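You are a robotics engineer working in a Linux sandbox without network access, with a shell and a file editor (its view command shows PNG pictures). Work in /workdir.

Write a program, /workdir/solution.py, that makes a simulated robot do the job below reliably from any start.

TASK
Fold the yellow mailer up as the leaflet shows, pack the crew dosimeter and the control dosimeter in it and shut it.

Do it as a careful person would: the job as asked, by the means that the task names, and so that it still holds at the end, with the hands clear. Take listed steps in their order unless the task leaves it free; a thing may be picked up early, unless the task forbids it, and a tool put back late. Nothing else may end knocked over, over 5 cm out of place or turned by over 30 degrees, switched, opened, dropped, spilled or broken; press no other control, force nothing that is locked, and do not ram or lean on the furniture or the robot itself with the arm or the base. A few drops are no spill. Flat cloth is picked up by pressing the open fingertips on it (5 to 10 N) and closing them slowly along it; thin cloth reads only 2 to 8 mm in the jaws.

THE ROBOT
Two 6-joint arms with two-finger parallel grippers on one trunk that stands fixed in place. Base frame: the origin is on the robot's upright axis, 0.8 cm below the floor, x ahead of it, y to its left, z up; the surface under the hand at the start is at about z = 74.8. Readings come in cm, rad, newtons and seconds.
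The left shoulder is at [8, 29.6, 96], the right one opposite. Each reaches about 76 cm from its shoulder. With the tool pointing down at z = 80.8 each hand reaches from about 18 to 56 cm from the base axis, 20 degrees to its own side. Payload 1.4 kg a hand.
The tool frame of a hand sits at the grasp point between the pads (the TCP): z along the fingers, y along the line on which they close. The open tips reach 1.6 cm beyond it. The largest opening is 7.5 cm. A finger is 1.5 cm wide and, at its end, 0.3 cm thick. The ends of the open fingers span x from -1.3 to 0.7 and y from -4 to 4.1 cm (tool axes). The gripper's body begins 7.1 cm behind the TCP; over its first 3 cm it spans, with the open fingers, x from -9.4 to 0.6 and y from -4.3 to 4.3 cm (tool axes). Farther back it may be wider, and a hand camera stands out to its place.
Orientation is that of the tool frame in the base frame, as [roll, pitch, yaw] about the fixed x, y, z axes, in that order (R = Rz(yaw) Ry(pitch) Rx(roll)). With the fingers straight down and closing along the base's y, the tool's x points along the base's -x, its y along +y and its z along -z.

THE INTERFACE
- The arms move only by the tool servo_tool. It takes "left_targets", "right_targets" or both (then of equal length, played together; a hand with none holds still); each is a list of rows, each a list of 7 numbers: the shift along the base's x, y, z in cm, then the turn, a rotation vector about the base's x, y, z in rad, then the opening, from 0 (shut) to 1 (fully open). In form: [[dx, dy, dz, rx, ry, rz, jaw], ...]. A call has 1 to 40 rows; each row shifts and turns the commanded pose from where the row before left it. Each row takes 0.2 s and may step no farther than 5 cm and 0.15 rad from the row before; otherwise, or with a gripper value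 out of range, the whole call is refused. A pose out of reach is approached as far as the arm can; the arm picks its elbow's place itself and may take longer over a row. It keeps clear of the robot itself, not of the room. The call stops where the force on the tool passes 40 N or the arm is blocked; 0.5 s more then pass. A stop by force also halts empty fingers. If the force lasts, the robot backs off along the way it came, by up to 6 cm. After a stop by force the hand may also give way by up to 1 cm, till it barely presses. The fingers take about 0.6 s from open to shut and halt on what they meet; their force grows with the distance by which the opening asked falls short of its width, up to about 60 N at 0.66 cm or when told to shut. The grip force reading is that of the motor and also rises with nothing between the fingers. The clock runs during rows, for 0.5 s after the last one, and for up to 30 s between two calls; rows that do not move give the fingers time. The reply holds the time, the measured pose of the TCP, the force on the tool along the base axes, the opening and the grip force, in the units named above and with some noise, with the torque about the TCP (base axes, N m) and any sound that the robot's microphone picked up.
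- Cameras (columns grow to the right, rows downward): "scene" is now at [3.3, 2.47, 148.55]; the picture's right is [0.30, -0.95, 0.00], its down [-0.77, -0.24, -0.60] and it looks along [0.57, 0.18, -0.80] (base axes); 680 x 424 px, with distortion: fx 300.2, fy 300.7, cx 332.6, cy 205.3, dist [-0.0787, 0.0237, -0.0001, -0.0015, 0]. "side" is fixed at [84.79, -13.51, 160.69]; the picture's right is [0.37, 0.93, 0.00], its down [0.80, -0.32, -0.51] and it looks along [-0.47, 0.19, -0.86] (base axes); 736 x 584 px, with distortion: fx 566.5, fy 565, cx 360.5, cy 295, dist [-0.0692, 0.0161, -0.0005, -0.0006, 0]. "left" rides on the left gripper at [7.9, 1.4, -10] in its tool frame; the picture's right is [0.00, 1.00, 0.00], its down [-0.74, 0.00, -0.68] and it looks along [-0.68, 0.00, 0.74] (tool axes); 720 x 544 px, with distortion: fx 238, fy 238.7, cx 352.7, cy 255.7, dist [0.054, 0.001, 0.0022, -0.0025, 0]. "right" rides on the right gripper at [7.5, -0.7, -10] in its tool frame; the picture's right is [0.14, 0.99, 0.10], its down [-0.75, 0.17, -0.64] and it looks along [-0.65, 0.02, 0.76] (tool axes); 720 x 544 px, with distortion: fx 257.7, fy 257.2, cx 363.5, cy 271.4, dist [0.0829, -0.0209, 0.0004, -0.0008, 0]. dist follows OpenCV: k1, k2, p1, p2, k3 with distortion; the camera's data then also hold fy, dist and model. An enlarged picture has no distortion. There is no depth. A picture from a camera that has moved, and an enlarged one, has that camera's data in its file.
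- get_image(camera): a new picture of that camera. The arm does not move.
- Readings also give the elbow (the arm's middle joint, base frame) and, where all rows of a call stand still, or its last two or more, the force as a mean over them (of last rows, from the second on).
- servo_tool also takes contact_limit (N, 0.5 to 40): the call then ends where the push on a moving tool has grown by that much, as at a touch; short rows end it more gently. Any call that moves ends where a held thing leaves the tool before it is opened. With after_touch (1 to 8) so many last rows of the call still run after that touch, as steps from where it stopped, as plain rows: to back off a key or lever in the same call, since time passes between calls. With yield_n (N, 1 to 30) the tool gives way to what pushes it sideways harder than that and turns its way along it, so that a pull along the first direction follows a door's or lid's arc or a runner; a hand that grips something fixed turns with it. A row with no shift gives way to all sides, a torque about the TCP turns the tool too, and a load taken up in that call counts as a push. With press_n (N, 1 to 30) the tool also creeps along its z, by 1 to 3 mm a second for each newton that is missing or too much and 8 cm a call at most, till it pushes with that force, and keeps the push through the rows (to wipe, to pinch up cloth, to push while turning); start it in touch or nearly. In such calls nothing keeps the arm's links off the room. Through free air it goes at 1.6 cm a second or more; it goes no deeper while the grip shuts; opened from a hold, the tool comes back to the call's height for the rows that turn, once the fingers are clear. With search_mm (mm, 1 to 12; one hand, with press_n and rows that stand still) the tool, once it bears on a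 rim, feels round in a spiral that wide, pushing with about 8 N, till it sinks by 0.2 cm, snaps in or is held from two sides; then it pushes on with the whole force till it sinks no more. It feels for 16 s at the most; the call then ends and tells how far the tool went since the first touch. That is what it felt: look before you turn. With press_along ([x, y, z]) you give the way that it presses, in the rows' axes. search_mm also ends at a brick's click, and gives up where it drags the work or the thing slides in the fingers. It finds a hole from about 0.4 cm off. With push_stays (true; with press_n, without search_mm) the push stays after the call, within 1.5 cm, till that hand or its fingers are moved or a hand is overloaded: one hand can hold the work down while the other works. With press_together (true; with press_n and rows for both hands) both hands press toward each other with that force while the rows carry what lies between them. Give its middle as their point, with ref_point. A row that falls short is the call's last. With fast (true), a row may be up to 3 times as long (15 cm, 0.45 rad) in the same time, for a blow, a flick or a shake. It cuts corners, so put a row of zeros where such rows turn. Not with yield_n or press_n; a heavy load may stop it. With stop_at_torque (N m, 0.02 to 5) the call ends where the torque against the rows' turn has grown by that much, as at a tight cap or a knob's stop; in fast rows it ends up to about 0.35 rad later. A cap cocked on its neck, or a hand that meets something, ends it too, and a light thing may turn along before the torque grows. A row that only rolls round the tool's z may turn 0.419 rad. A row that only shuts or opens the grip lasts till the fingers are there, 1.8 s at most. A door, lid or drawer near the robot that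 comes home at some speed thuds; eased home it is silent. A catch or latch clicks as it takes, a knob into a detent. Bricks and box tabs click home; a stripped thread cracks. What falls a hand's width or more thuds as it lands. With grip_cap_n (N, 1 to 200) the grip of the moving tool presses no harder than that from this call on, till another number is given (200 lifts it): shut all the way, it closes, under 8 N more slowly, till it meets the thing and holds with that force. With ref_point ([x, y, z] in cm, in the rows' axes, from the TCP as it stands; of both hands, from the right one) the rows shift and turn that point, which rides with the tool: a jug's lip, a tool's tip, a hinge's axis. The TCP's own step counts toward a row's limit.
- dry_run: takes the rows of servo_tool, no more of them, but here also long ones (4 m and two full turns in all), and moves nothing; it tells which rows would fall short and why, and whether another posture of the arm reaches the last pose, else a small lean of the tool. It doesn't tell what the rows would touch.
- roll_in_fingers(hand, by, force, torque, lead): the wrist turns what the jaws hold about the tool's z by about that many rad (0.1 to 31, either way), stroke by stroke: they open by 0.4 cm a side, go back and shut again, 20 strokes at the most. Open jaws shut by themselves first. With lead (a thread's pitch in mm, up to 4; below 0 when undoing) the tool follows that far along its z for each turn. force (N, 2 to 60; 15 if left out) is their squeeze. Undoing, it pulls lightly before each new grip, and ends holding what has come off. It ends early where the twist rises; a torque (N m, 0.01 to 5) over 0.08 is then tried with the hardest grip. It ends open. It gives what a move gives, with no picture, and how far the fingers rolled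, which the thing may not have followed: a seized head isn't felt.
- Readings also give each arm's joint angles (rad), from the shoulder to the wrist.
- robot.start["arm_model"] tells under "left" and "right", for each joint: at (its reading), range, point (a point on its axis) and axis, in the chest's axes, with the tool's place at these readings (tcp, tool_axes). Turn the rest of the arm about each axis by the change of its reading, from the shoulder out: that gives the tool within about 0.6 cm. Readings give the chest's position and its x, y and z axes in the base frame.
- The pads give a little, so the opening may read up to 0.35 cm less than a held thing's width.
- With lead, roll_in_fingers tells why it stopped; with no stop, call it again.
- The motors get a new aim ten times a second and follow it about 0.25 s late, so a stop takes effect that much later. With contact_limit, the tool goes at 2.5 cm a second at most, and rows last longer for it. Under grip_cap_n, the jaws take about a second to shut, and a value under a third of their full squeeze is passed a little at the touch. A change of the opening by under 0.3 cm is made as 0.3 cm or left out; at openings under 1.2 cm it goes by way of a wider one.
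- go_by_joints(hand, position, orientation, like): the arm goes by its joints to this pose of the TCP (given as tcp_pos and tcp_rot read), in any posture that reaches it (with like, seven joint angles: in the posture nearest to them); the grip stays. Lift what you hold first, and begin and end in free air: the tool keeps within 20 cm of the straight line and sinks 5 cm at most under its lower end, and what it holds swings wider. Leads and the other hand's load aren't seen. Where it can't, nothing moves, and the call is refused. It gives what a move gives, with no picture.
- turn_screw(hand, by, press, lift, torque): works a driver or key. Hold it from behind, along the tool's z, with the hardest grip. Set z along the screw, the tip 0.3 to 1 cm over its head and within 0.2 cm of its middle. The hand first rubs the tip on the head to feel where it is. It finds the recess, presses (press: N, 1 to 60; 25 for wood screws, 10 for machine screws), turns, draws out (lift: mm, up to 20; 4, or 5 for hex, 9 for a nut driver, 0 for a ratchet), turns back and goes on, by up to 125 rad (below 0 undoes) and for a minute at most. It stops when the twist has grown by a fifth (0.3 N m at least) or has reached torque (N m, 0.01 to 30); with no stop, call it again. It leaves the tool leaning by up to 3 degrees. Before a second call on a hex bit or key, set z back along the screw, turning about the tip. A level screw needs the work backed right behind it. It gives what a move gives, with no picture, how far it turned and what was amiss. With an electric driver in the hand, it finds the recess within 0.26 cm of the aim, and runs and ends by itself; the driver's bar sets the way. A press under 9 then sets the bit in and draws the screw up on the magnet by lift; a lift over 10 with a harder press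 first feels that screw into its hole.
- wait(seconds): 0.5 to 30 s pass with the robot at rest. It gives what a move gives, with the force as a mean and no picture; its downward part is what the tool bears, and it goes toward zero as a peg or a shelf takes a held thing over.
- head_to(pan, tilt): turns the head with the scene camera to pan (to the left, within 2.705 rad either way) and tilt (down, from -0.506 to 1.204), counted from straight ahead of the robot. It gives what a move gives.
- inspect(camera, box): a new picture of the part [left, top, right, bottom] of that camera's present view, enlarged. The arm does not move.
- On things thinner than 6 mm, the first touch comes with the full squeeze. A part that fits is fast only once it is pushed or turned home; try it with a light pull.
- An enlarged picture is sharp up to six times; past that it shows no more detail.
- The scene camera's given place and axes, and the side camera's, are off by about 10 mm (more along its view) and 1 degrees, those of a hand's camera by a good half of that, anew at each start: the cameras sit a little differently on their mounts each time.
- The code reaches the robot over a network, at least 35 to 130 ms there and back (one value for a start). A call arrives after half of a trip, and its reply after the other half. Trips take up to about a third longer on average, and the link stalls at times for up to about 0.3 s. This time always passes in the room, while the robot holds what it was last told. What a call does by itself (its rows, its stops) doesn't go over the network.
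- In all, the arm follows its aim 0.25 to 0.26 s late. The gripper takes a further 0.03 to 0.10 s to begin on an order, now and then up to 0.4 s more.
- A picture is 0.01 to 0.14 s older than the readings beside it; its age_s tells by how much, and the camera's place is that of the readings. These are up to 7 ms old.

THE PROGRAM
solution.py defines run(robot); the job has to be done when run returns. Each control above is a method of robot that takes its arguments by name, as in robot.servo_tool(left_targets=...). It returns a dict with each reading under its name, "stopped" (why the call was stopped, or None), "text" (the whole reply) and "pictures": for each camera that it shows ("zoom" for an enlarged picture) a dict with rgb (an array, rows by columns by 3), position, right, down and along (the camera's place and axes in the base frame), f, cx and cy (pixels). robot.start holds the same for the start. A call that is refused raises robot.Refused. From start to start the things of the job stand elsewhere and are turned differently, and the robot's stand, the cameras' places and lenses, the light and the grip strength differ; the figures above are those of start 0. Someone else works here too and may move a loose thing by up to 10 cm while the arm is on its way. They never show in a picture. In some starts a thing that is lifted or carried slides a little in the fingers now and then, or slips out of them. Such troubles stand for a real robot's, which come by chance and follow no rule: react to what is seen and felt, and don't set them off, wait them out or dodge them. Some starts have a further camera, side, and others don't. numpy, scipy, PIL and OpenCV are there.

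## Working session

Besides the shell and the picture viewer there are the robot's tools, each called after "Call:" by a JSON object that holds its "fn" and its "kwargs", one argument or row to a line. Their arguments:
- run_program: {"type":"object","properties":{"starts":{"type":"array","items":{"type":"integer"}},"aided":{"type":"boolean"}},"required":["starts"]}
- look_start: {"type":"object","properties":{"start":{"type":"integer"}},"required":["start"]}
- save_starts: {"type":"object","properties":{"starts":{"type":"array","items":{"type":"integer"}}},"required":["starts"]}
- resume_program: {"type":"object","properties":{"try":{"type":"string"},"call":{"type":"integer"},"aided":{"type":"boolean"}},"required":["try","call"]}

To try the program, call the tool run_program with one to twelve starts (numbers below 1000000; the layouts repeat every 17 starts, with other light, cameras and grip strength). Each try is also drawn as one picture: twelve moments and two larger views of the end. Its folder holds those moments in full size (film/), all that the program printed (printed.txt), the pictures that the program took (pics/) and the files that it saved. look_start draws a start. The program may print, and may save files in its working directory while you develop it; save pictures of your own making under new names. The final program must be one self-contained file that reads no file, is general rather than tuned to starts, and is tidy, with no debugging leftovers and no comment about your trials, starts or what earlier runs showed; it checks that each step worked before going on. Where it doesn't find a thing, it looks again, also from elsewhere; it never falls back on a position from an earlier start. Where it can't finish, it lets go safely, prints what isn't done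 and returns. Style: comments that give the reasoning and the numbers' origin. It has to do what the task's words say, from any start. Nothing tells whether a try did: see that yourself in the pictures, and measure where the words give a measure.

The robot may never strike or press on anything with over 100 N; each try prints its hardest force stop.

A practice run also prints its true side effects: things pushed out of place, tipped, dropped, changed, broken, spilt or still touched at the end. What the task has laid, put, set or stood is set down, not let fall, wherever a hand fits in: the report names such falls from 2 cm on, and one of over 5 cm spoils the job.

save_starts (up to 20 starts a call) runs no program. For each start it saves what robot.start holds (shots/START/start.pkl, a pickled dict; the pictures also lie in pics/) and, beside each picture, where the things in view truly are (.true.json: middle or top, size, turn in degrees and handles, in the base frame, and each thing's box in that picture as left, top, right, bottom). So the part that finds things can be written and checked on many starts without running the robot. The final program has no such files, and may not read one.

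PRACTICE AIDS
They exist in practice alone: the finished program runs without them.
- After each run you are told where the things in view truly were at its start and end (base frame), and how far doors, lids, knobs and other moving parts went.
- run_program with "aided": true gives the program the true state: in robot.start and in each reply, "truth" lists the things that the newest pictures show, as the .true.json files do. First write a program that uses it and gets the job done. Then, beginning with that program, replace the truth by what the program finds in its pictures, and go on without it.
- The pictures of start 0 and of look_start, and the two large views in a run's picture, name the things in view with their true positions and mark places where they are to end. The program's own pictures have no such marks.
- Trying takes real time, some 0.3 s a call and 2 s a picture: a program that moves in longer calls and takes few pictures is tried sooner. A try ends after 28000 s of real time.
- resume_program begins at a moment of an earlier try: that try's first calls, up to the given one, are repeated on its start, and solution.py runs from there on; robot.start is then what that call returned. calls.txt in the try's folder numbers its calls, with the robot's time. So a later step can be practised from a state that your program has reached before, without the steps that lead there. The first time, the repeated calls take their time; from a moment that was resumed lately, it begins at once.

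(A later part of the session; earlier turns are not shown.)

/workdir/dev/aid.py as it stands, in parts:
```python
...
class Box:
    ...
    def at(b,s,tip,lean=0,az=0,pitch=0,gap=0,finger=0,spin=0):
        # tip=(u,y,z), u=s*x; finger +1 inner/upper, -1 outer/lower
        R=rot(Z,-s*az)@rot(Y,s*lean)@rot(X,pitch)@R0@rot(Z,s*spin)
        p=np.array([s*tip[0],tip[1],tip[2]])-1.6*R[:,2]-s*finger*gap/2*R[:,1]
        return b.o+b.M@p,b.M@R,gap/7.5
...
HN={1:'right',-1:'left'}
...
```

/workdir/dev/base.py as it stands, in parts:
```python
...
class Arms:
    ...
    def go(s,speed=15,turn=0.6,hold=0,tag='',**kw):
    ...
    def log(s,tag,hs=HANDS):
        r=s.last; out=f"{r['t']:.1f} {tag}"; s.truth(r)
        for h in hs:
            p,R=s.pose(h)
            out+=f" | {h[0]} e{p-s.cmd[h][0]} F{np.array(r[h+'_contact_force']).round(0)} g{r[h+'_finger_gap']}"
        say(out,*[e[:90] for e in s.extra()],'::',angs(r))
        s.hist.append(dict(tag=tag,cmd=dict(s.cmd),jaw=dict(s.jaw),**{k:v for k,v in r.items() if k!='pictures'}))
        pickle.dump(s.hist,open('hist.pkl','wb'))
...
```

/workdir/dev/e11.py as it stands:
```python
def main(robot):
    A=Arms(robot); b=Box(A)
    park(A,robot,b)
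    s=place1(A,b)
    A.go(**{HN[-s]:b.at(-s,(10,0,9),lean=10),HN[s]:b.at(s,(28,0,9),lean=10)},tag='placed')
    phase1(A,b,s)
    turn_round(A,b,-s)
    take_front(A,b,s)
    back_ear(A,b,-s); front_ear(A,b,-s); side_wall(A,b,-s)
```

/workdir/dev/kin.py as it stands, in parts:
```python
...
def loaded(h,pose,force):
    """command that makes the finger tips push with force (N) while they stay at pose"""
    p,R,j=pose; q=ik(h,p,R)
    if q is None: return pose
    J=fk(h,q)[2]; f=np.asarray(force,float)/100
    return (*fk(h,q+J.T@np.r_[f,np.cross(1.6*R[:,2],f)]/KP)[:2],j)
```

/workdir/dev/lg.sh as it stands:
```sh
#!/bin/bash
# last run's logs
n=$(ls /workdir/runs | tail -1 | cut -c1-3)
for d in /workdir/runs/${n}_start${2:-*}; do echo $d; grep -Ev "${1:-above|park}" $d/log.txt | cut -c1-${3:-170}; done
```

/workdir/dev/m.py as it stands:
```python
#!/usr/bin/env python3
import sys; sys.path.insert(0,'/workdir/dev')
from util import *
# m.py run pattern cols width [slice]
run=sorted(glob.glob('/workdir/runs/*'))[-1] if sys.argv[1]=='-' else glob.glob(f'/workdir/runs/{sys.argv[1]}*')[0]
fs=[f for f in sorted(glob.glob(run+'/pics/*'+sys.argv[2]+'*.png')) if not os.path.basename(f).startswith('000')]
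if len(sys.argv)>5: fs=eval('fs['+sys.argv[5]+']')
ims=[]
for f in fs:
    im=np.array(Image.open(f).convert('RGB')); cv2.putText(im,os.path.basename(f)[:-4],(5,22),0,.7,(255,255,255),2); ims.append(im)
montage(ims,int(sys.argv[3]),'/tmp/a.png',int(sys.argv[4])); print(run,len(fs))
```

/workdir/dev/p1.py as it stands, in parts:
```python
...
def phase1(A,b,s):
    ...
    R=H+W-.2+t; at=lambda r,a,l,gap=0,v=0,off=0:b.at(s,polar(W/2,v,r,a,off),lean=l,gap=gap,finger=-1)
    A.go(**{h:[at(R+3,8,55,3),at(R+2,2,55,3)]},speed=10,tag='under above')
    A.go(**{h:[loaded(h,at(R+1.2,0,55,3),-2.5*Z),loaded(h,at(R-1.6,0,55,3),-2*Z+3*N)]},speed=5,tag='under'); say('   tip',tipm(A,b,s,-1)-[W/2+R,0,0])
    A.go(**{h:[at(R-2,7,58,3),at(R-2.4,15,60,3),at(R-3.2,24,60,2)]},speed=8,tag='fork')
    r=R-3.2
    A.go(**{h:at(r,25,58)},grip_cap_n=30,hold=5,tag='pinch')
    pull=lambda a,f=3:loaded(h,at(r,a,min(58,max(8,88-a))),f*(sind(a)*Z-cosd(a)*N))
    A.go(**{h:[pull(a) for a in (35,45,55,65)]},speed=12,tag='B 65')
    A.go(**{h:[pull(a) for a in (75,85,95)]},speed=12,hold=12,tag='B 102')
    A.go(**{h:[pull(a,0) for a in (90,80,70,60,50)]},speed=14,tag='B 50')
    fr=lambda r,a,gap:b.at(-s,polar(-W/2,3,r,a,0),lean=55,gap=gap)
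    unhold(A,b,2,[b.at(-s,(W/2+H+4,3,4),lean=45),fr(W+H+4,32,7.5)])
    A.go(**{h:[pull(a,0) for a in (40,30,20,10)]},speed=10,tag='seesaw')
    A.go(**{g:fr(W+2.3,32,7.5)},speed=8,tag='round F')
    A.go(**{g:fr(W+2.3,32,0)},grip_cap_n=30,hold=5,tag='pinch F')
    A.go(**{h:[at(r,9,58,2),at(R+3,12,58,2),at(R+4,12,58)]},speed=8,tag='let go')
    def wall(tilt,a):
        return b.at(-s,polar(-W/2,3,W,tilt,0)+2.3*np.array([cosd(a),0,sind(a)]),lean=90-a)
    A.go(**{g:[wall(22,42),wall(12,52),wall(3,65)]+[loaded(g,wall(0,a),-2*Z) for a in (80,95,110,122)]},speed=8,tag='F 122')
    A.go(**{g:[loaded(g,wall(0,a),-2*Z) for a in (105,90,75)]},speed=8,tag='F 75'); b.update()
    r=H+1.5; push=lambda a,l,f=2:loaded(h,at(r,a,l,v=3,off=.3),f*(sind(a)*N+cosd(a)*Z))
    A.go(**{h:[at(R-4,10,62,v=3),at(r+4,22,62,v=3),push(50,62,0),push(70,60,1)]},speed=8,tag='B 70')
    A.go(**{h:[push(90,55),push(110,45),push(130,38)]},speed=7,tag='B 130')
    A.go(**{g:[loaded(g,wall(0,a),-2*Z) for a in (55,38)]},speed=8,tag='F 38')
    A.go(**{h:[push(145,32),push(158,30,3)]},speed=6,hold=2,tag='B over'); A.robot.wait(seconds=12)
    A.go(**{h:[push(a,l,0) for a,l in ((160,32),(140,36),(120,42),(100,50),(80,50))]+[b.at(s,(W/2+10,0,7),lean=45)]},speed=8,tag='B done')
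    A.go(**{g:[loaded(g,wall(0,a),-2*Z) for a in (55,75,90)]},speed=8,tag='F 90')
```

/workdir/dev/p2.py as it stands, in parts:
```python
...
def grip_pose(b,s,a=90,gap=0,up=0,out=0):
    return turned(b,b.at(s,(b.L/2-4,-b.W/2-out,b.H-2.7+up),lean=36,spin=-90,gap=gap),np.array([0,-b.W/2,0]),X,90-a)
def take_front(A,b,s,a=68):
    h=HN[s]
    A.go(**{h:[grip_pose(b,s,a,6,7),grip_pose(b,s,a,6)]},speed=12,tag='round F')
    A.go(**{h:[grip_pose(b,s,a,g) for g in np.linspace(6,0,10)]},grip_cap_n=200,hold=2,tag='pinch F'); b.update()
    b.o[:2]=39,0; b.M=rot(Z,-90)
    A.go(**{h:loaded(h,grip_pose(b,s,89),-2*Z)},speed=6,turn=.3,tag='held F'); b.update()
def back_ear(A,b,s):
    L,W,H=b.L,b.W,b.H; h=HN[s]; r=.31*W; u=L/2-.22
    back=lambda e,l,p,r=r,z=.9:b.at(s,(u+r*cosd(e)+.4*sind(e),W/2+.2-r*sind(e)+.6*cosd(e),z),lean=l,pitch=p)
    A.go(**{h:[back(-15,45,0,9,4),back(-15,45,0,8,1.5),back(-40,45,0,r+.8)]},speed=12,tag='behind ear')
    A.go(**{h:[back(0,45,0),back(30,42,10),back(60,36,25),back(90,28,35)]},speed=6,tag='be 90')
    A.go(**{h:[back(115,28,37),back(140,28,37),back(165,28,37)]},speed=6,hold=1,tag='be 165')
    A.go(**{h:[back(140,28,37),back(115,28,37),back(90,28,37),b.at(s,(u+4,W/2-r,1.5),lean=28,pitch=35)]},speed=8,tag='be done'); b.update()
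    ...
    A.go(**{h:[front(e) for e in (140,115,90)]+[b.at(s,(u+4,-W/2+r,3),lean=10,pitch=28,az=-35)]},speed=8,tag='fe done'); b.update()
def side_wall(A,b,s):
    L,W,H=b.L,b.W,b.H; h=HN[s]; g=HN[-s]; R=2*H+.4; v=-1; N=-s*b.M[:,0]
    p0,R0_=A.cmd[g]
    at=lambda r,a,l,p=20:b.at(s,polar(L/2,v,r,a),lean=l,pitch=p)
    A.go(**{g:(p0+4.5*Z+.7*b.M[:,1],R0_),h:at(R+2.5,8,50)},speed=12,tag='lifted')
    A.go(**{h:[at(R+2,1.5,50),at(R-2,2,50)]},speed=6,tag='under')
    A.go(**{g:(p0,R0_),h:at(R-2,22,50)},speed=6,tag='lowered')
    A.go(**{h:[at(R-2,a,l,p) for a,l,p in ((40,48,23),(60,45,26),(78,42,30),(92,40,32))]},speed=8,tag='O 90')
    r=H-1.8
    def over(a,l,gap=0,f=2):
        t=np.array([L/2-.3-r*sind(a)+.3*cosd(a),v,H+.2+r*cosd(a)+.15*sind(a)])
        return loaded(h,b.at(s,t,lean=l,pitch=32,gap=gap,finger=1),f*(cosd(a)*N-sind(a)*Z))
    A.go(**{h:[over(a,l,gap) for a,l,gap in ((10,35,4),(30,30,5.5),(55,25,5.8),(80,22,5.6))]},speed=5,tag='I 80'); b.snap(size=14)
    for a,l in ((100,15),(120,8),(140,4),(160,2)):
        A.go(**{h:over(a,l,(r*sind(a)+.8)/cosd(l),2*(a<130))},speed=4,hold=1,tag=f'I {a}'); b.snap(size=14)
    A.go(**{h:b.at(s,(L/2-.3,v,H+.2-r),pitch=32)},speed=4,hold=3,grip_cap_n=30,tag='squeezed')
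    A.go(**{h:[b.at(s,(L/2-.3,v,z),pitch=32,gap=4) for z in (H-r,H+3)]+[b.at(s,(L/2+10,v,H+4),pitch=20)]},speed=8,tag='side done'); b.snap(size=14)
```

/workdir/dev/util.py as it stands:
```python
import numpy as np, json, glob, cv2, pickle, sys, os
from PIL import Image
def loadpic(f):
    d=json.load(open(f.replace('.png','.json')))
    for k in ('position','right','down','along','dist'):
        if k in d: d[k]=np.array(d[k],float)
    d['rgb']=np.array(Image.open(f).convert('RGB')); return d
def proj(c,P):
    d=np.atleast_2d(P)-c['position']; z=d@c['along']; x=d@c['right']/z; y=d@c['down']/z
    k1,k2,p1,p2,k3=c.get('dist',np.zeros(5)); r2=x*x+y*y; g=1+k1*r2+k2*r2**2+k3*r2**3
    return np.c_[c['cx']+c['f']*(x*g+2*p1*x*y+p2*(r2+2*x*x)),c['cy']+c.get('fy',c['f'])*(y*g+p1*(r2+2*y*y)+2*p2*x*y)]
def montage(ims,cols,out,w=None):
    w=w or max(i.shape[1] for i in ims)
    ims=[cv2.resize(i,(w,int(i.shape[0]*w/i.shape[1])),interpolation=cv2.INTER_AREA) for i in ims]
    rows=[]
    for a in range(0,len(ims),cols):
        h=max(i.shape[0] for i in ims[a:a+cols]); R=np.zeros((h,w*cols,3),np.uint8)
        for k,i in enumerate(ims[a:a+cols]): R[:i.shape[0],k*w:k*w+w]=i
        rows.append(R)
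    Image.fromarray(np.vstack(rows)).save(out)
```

```bash
cd /workdir; dev/lg.sh 'above' '*' 150; dev/m.py - '' 4 480 1:
```

```text
/workdir/runs/042_start2
139.7 round F | l e[-0.   0.2 -0.1] F[-0.  1.  0.] g5.98 :: [40.7, 0.2, 74.5] -74/0 F=61 B=36
141.6 up 4 | l e[ 0.1 -0.   0.2] F[1. 0. 0.] g5.98 :: [40.7, 0.2, 74.5] -74/0 F=61 B=36
143.1 up 2 | l e[ 0.1 -0.   0.2] F[0. 0. 1.] g5.98 :: [40.7, 0.2, 74.5] -74/0 F=61 B=36
144.5 up 1 | l e[0.1 0.  0.2] F[-0.  1.  0.] g5.98 :: [40.7, 0.2, 74.5] -74/0 F=61 B=36
145.7 up 0.5 | l e[0.1 0.  0.2] F[-0.  0.  0.] g5.98 :: [40.7, 0.2, 74.5] -74/0 F=61 B=36
147.0 up 0 | l e[-0.1  0.   0.6] F[-2.  3.  7.] g5.98 :: [40.7, 0.2, 74.5] -74/0 F=61 B=36
148.2 up -0.5 | l e[-0.2  0.   0.9] F[-6.  6. 14.] g5.97 :: [40.7, 0.2, 74.5] -74/0 F=61 B=36
/workdir/runs/042_start2 6
```

View /tmp/a.png

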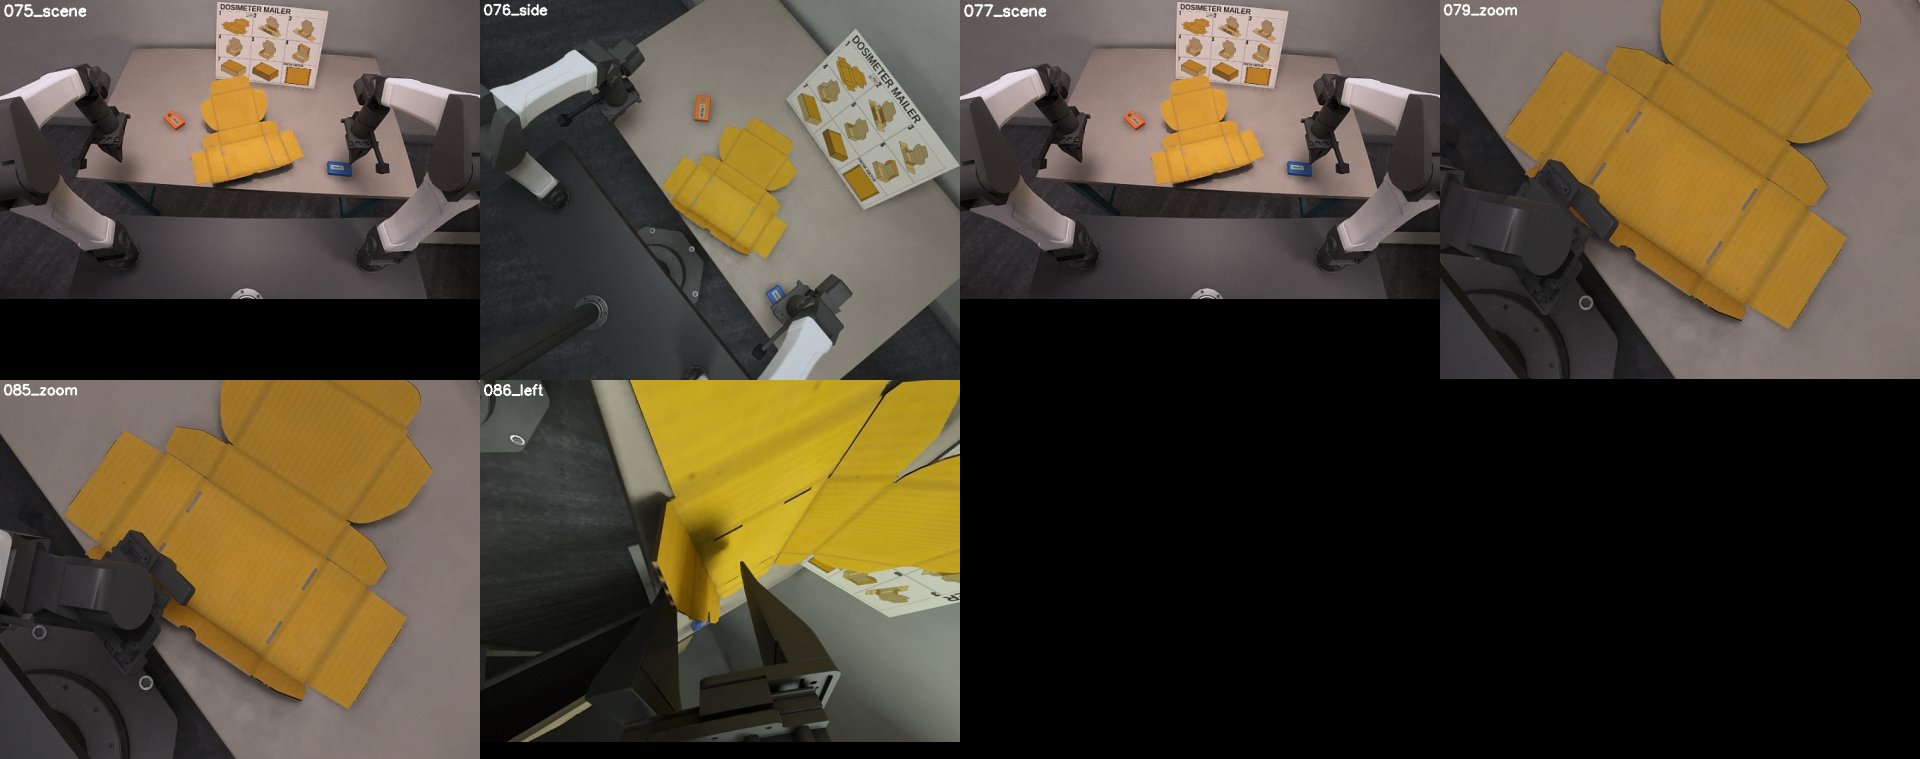

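```bash
cd /workdir/dev
python3 - <<'E'
s=open('p1.py').read()
s=s.replace("speed=12,hold=12,tag='B 102')","speed=12,tag='B 95'); A.robot.wait(seconds=10)")
s=s.replace("(90,80,70,60,50)","(90,80,70,60)").replace("(40,30,20,10)","(50,40,30,20)").replace("[at(r,9,58,2),at(R+3,12,58,2),at(R+4,12,58)]","[at(r,18,58,2),at(R+3,20,58,2),at(R+4,18,58)]")
s=s.replace("for a in (105,90,75)]},speed=8,tag='F 75')","for a in (108,)]},speed=8,tag='F 108')")
s=s.replace("[at(R-4,10,62,v=3),at(r+4,22,62,v=3),push(50,62,0),push(70,60,1)]","[at(R-4,22,62,v=3),at(r+5,36,62,v=3),at(r+1.5,55,62,v=3),push(75,60,1.5)]")
s=s.replace("A.go(**{h:[push(90,55),push(110,45),push(130,38)]}","A.go(**{h:[push(90,55),push(110,45),push(130,38)],g:[loaded(g,wall(0,a),-2*Z) for a in (90,72,60)]}")
s=s.replace("for a in (55,38)","for a in (50,40)")
open('p1.py','w').write(s)
s=open('p2.py').read()
s=s.replace("a=68","a=88").replace("[grip_pose(b,s,a,6,7),grip_pose(b,s,a,6)]},speed=12","[grip_pose(b,s,a,6,5,1.8),grip_pose(b,s,a,6,.3,1.8)]},speed=10").replace("grip_pose(b,s,a,g) for g in np.linspace(6,0,10)","grip_pose(b,s,a,g,.3,1.8-.2*(6-g)) for g in np.linspace(6,0,8)")
s=s.replace("back(165,28,37)]},speed=6,hold=1,tag='be 165')","back(165,28,37)]},speed=6,hold=22,tag='be 165')")
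s=s.replace("def side_wall","""def nudge(A,b,s):
    L,W,H=b.L,b.W,b.H; h=HN[s]; at=lambda du,dy:b.at(s,(L/2+du,W/2+dy,H+.62*W),lean=55)
    A.go(**{h:[at(7,-4),at(7,4),at(.8,4)]},speed=12,tag='behind wing')
    A.go(**{h:[at(.8,-2),at(.8,1),at(7,1)]},speed=5,tag='nudged')
def side_wall""")
open('p2.py','w').write(s)
E
sed -i 's/front_ear(A,b,-s);/front_ear(A,b,-s); nudge(A,b,-s);/' e11.py
cat > l2.sh <<'E'
#!/bin/bash
# l2.sh from-pattern exclude width
n=$(ls /workdir/runs | tail -1 | cut -c1-3)
for d in /workdir/runs/${n}_start*; do echo $d; sed -n "/${1:-.}/,\$p" $d/log.txt | grep -Ev "${2:-above}" | sed 's/ g0.0[0-9]* / /g; s/\. / /g; s/\.\]/]/g; s/  */ /g; s/\[ /[/g' | cut -c1-${3:-180}; done
E
chmod +x l2.sh; ./mk.py base.py kin.py aid.py steps.py p1.py p2.py e11.py
```

```text
(no output)
```

Call:
{"fn": "run_program", "kwargs": {
  "starts": [4,2],
  "aided": true
}}

```text
start 4: the program ran to its end; ended at 175 s after 71 calls; force stops 0; side effects: cm box front is still touched; picture: runs/043_start4/film.png
truly, at the start (base frame, cm): yellow mailer middle [34.5, 8.2, 73.1], turned 167.0 degrees; crew dosimeter middle [39.2, 33.5, 74.0], turned 178.0 degrees; yellow mailer inside top [34.4, 7.7, 73.2], turned 167.0 degrees; control dosimeter middle [24.7, -35.6, 74.0], turned 143.0 degrees; yellow mailer lid middle [30.3, -9.6, 73.1], turned to 0.0 degrees (shut 90.0, open 0.0); yellow mailer left lid wing middle [39.1, -12.0, 73.1], turned to 0.0 degrees (shut 90.0, open 0.0); yellow mailer back wall middle [32.4, -0.8, 73.1], turned to -0.0 degrees (shut 90.0, open 0.0); yellow mailer tuck flap middle [28.3, -18.1, 73.1], turned to -0.0 degrees (shut 90.0, open 0.0); yellow mailer right lid wing middle [21.3, -7.8, 73.1],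 turned to 0.0 degrees (shut 90.0, open 0.0); yellow mailer left back ear middle [42.5, -3.0, 73.1], turned to 0.0 degrees (shut 90.0, open 0.0); yellow mailer right back ear middle [22.3, 1.8, 73.1], turned to 0.0 degrees (shut 90.0, open 0.0); yellow mailer left outer wall middle [44.8, 5.7, 73.1], turned to 0.0 degrees (shut 90.0, open 0.0); yellow mailer left wall top middle [47.8, 5.0, 73.1], turned to 0.0 degrees (shut 90.0, open 0.0); yellow mailer right outer wall middle [24.1, 10.6, 73.1], turned to -0.0 degrees (shut 90.0, open 0.0); yellow mailer left inner wall middle [50.8, 4.3, 73.1], turned to 0.0 degrees (shut 90.0, open 0.0); yellow mailer right wall top middle [21.1, 11.3, 73.1], turned to -0.0 degrees (shut 90.0, open 0.0)
truly, at the end (base frame, cm): yellow mailer middle [39.8, -0.2, 73.2], turned -89.0 degrees; crew dosimeter middle [39.2, 33.5, 74.0], turned 178.0 degrees; yellow mailer inside top [40.2, -0.2, 73.3], turned -89.0 degrees; control dosimeter middle [24.7, -35.6, 74.0], turned 143.0 degrees; yellow mailer right front ear middle [33.6, -10.7, 75.8], turned to 0.4 degrees (shut 90.0, open 0.0); yellow mailer front wall middle [33.4, -0.3, 76.0], turned to 88.2 degrees (shut 90.0, open 0.0); yellow mailer left wall top middle [39.6, 11.3, 77.8], turned to 40.0 degrees (shut 90.0, open 0.0); yellow mailer right outer wall middle [40.0, -10.8, 73.2], turned to 0.6 degrees (shut 90.0, open 0.0); yellow mailer left inner wall middle [39.6, 9.1, 79.6], turned to 55.0 degrees (shut 90.0, open 0.0); yellow mailer right wall top middle [40.1, -13.9, 73.2], turned to 0.0 degrees (shut 90.0, open 0.0); yellow mailer left lid wing middle [46.2, 9.0, 85.4], turned to 2.3 degrees (shut 90.0, open 0.0); yellow mailer left outer wall middle [39.6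, 9.5, 75.4], turned to 49.2 degrees (shut 90.0, open 0.0); yellow mailer left front ear middle [36.0, 7.3, 76.0], turned to 89.5 degrees (shut 90.0, open 0.0); yellow mailer right inner wall middle [40.1, -16.9, 73.2], turned to -0.1 degrees (shut 90.0, open 0.0); yellow mailer left back ear middle [43.5, 7.8, 76.2], turned to 82.4 degrees (shut 90.0, open 0.0); yellow mailer right back ear middle [46.7, -10.4, 75.8], turned to -1.5 degrees (shut 90.0, open 0.0)
truly, parts that move: yellow mailer lid turns from 90 (shut) to 0 (open) degrees: 0 at the start, 0 to 26.2 on the way, 8.6 at the end; yellow mailer left lid wing turns from 90 (shut) to 0 (open) degrees: 0 at the start, -0.3 to 5.7 on the way, 2.3 at the end; yellow mailer back wall turns from 90 (shut) to 0 (open) degrees: -0 at the start, -0 to 146.6 on the way, 83.8 at the end; yellow mailer tuck flap turns from 90 (shut) to 0 (open) degrees: -0 at the start, -8.9 to 10.7 on the way, -0.3 at the end; yellow mailer right lid wing turns from 90 (shut) to 0 (open) degrees: 0 at the start, 0 to 0 on the way, 0 at the end; yellow mailer left back ear turns from 90 (shut) to 0 (open) degrees: 0 at the start, -12.7 to 141.2 on the way, 82.4 at the end; yellow mailer right back ear turns from 90 (shut) to 0 (open) degrees: 0 at the start, -1.5 to 0 on the way, -1.5 at the end; yellow mailer left outer wall turns from 90 (shut) to 0 (open) degrees: 0 at the start, -3.8 to 90.1 on the way, 49.2 at the end

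start 2: the program ran to its end; ended at 142 s after 52 calls; force stops 0; side effects: none; picture: runs/043_start2/film.png
truly, at the start (base frame, cm): yellow mailer middle [41.5, 1.8, 74.5], turned -86.0 degrees; crew dosimeter middle [55.3, 28.2, 75.4], turned -135.0 degrees; yellow mailer inside top [42.0, 1.9, 74.6], turned -86.0 degrees; control dosimeter middle [35.5, -31.3, 75.4], turned 84.0 degrees; yellow mailer right front ear middle [33.3, -9.5, 74.5], turned to -0.0 degrees (shut 90.0, open 0.0); yellow mailer right wall top middle [42.4, -11.8, 74.5], turned to 0.0 degrees (shut 90.0, open 0.0); yellow mailer right outer wall middle [42.2, -9.0, 74.5], turned to 0.0 degrees (shut 90.0, open 0.0); yellow mailer right inner wall middle [42.6, -14.6, 74.5], turned to 0.0 degrees (shut 90.0, open 0.0); yellow mailer front wall middle [32.5, 1.3, 74.5], turned to 0.0 degrees (shut 90.0, open 0.0); yellow mailer right back ear middle [51.1, -8.4, 74.5], turned to 0.0 degrees (shut 90.0, open 0.0); yellow mailer left front ear middle [32.0, 12.0, 74.5], turned to -0.0 degrees (shut 90.0, open 0.0); yellow mailer back wall middle [50.6, 2.4, 74.5], turned to -0.0 degrees (shut 90.0, open 0.0); yellow mailer left outer wall middle [40.8, 12.6, 74.5], turned to 0.0 degrees (shut 90.0, open 0.0); yellow mailer left wall top middle [40.7, 15.5, 74.5], turned to 0.0 degrees (shut 90.0, open 0.0); yellow mailer right lid wing middle [60.4, -6.3, 74.5], turned to 0.0 degrees (shut 90.0, open 0.0); yellow mailer left back ear middle [49.7, 13.2, 74.5], turned to 0.0 degrees (shut 90.0, open 0.0)
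truly, at the end (base frame, cm): yellow mailer middle [47.1, -40.4, 75.0], turned 19.0 degrees; crew dosimeter middle [55.3, 28.2, 75.4], turned -135.0 degrees; yellow mailer inside top [47.0, -40.0, 75.0], turned 19.0 degrees; control dosimeter middle [43.6, -58.2, 75.4], turned 102.0 degrees; yellow mailer left lid wing middle [33.1, -28.0, 81.0], turned to -0.2 degrees (shut 90.0, open 0.0); yellow mailer tuck flap middle [39.8, -18.8, 86.2], turned to 1.0 degrees (shut 90.0, open 0.0); yellow mailer lid middle [41.9, -25.2, 80.9], turned to 9.6 degrees (shut 90.0, open 0.0); yellow mailer left back ear middle [34.1, -35.8, 75.7], turned to 0.1 degrees (shut 90.0, open 0.0); yellow mailer back wall middle [44.3, -32.1, 75.8], turned to 31.9 degrees (shut 90.0, open 0.0); yellow mailer right lid wing middle [50.7, -22.0, 81.0], turned to 0.1 degrees (shut 90.0, open 0.0); yellow mailer left outer wall middle [36.9, -43.9, 75.0], turned to 0.1 degrees (shut 90.0, open 0.0); yellow mailer left wall top middle [34.2, -44.8, 75.0], turned to -0.0 degrees (shut 90.0, open 0.0); yellow mailer left inner wall middle [31.6, -45.7, 75.0], turned to -0.0 degrees (shut 90.0, open 0.0); yellow mailer right back ear middle [54.6, -28.8, 75.7], turned to -0.2 degrees (shut 90.0, open 0.0); yellow mailer left front ear middle [39.8, -52.3, 75.6], turned to 0.0 degrees (shut 90.0, open 0.0); yellow mailer front wall middle [50.0, -49.0, 75.6], turned to 0.2 degrees (shut 90.0, open 0.0)
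truly, parts that move: yellow mailer right front ear turns from 90 (shut) to 0 (open) degrees: -0 at the start, -0 to 1.2 on the way, 0.9 at the end; yellow mailer right wall top turns from 90 (shut) to 0 (open) degrees: 0 at the start, 0 to 0.1 on the way, 0.1 at the end; yellow mailer right outer wall turns from 90 (shut) to 0 (open) degrees: 0 at the start, 0 to 2.3 on the way, 0.2 at the end; yellow mailer right inner wall turns from 90 (shut) to 0 (open) degrees: 0 at the start, 0 to 0 on the way, -0 at the end; yellow mailer front wall turns from 90 (shut) to 0 (open) degrees: 0 at the start, 0 to 0.3 on the way, 0.2 at the end; yellow mailer right back ear turns from 90 (shut) to 0 (open) degrees: 0 at the start, -0.2 to 1.2 on the way, -0.2 at the end; yellow mailer left front ear turns from 90 (shut) to 0 (open) degrees: -0 at the start, -0.1 to -0 on the way, 0 at the end; yellow mailer back wall turns from 90 (shut) to 0 (open) degrees: -0 at the start, -0 to 80.1 on the way, 31.9 at the end
IK! F 122 right 16 17 0.0193667363845349 [0.7 1.3 0.7 1.5 2.  0.8]
HALT round F ['left hand out of reach, approached as far as the arm can: row 31 (row 31: the arm would meet the other arm; short by 1.3 cm and 0.0 rad)']
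```

```bash
cd /workdir; dev/l2.sh seesaw "round F|let go|F 108|F 38|behind|before|turned|released|F 90|lifted|under|pinch F"
```

```text
/workdir/runs/043_start2
83.5 seesaw | l e[-0.1 0 0.2] F[-1 -1 1] g0.14 :: [38.3, -3.9, 77.1] -2/21 B=36 lid=7 tuck=9 rO=2
95.2 F 122 | r e[-0 0.1 0 ] F[-3 -2 2] :: [39.1, -2.7, 74.5] -1/0 B=34 lid=9
99.8 B 70 | l e[-0.1 0.3 -0.2] F[2 -0 -0] :: [37.8, -7.2, 74.5] -5/0 B=41 lid=10
102.0 B 130 | l e[-0 0.2 0.3] F[-2 2 1] | r e[-0.3 -0.1 -0.2] F[0 0 -0] :: [35.5, -14.4, 74.5] -13/0 B=43 lid=10
105.2 B over | l e[0.1 0.2 0.2] F[-1 0 1] :: [35.4, -14.8, 74.5] -14/0 B=43 lid=11
121.3 B done | l e[0 0 -0.1] F[2 0 -1] :: [35.4, -14.8, 74.5] -14/0 B=39 lid=11
/workdir/runs/043_start4
62.9 seesaw | r e[-0.3 0.2 0.2] F[0 0 1] g0.13 :: [33.8, 4.0, 75.6] 179/23 B=36 lid=9 tuck=11
75.2 F 122 | l e[-0.2 0 0.9] F[-2 3 3] g0.13 :: [33.5, 3.9, 73.2] 176/0 F=120 B=37 lid=7
79.9 B 70 | r e[-0.1 -0.2 0.1] F[-1 0 0] :: [33.4, 4.0, 73.2] 176/0 F=107 B=71 lid=10
82.1 B 130 | l e[0.1 0.1 0.4] F[-1 -0 1] g0.13 | r e[-0.1 -0.2 0.2] F[-1 -1 1] :: [32.3, 4.7, 73.2] 175/0 F=61 B=124 lid=9
85.2 B over | r e[0.1 -0.2 1.9] F[-1 -3 5] :: [32.2, 4.6, 73.1] 175/0 F=41 B=145 lid=7 lbe=-8
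101.4 B done | r e[-0.2 0.2 0.1] F[2 -0 -1] :: [32.2, 4.6, 73.2] 175/0 F=41 B=89 lid=8
123.4 held F | r e[0.6 1.2 1.4] F[-1 -0 6] g0.13 :: [39.9, 0.8, 73.2] -88/0 F=88 B=82 lid=8
129.6 be 90 | l e[0.8 1 -0.1] F[2 2 1] :: [40.1, 0.5, 73.4] -90/1 F=89 B=92 lbe=69 lO=-4 lT=2 lW=6
135.8 be 165 | l e[-0 0.5 -0.1] F[-1 0 0] :: [40.3, 0.2, 73.2] -90/0 F=88 B=79 lid=6 lbe=141
138.2 be done | l e[-0.1 -0.2 -0.2] F[0 -1 -2] :: [40.2, 0.2, 73.2] -90/0 F=88 B=79 lbe=81
145.3 fe 165 | l e[0.5 0.1 -0.1] F[2 1 -0] :: [40.2, 0.2, 73.2] -90/0 F=88 B=79 lfe=172 lbe=81
147.7 fe done | l e[-0.1 -0 -0.4] F[-0 0 -0] :: [40.2, 0.2, 73.2] -90/0 F=88 lfe=90 lbe=81
155.0 nudged | l e[-0.1 -0.1 0 ] F[-1 -0 0] :: [40.2, 0.3, 73.2] -89/0 F=88 B=90 lid=9 lfe=90 lbe=81 lW=2
160.1 lowered | l e[0.5 0.5 -0.3] F[1 2 -1] | r e[0.4 0.2 1.3] F[-1 -2 10] g0.13 :: [39.7, -0.4, 73.2] -89/0 F=89 B=83 lfe=90 lbe=81 lO=13 lT=10 lI=9
162.5 O 90 | l e[-0.2 0.2 -0.4] F[1 0 0] :: [39.7, -0.4, 73.2] -89/0 F=88 lid=9 lfe=90 lbe=88 lO=82 lT=6 lI=6 lW=2
165.2 I 80 | l e[0.6 -0.7 0.9] F[0 1 2] g5.51 :: [39.7, -0.4, 73.1] -89/0 F=88 B=81 lid=9 lfe=90 lbe=94 lO=90 lT=66 lI=14 lW=2
166.4 I 100 | l e[0.7 -0.9 0.9] F[-2 0 2] g4.85 :: [39.7, -0.4, 73.1] -89/0 F=88 B=82 lid=9 lfe=90 lbe=95 lO=90 lT=70 lI=35 lW=2
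167.6 I 120 | l e[0.7 -0.9 0.8] F[0 0 0] g4.22 :: [39.7, -0.4, 73.1] -89/0 F=88 B=82 lid=9 lfe=90 lbe=89 lO=88 lT=71 lI=61 lW=2
168.9 I 140 | l e[0.3 -0.6 0.5] F[-0 -2 1] g3.33 :: [39.8, -0.4, 73.2] -89/0 F=88 B=82 lid=9 lfe=90 lbe=89 lO=88 lT=70 lI=67 lW=2
170.1 I 160 | l e[0.4 -0.6 0.6] F[-2 2 2] g2.11 :: [39.8, -0.4, 73.1] -89/0 F=88 B=83 lid=9 lfe=90 lbe=89 lO=89 lT=73 lI=84 lW=2
171.6 squeezed | l e[0.3 -0.5 0.5] F[0 -2 1] g0.59 :: [39.8, -0.3, 73.2] -89/0 F=88 B=84 lid=9 lfe=90 lbe=90 lO=90 lT=73 lI=107 lW=2
174.9 side done | l e[-0.2 -0.1 -0.3] F[0 0 -0] :: [39.8, -0.2, 73.2] -89/0 F=88 lfe=90 lbe=82 lO=49 lT=40 lI=55 lW=2
```

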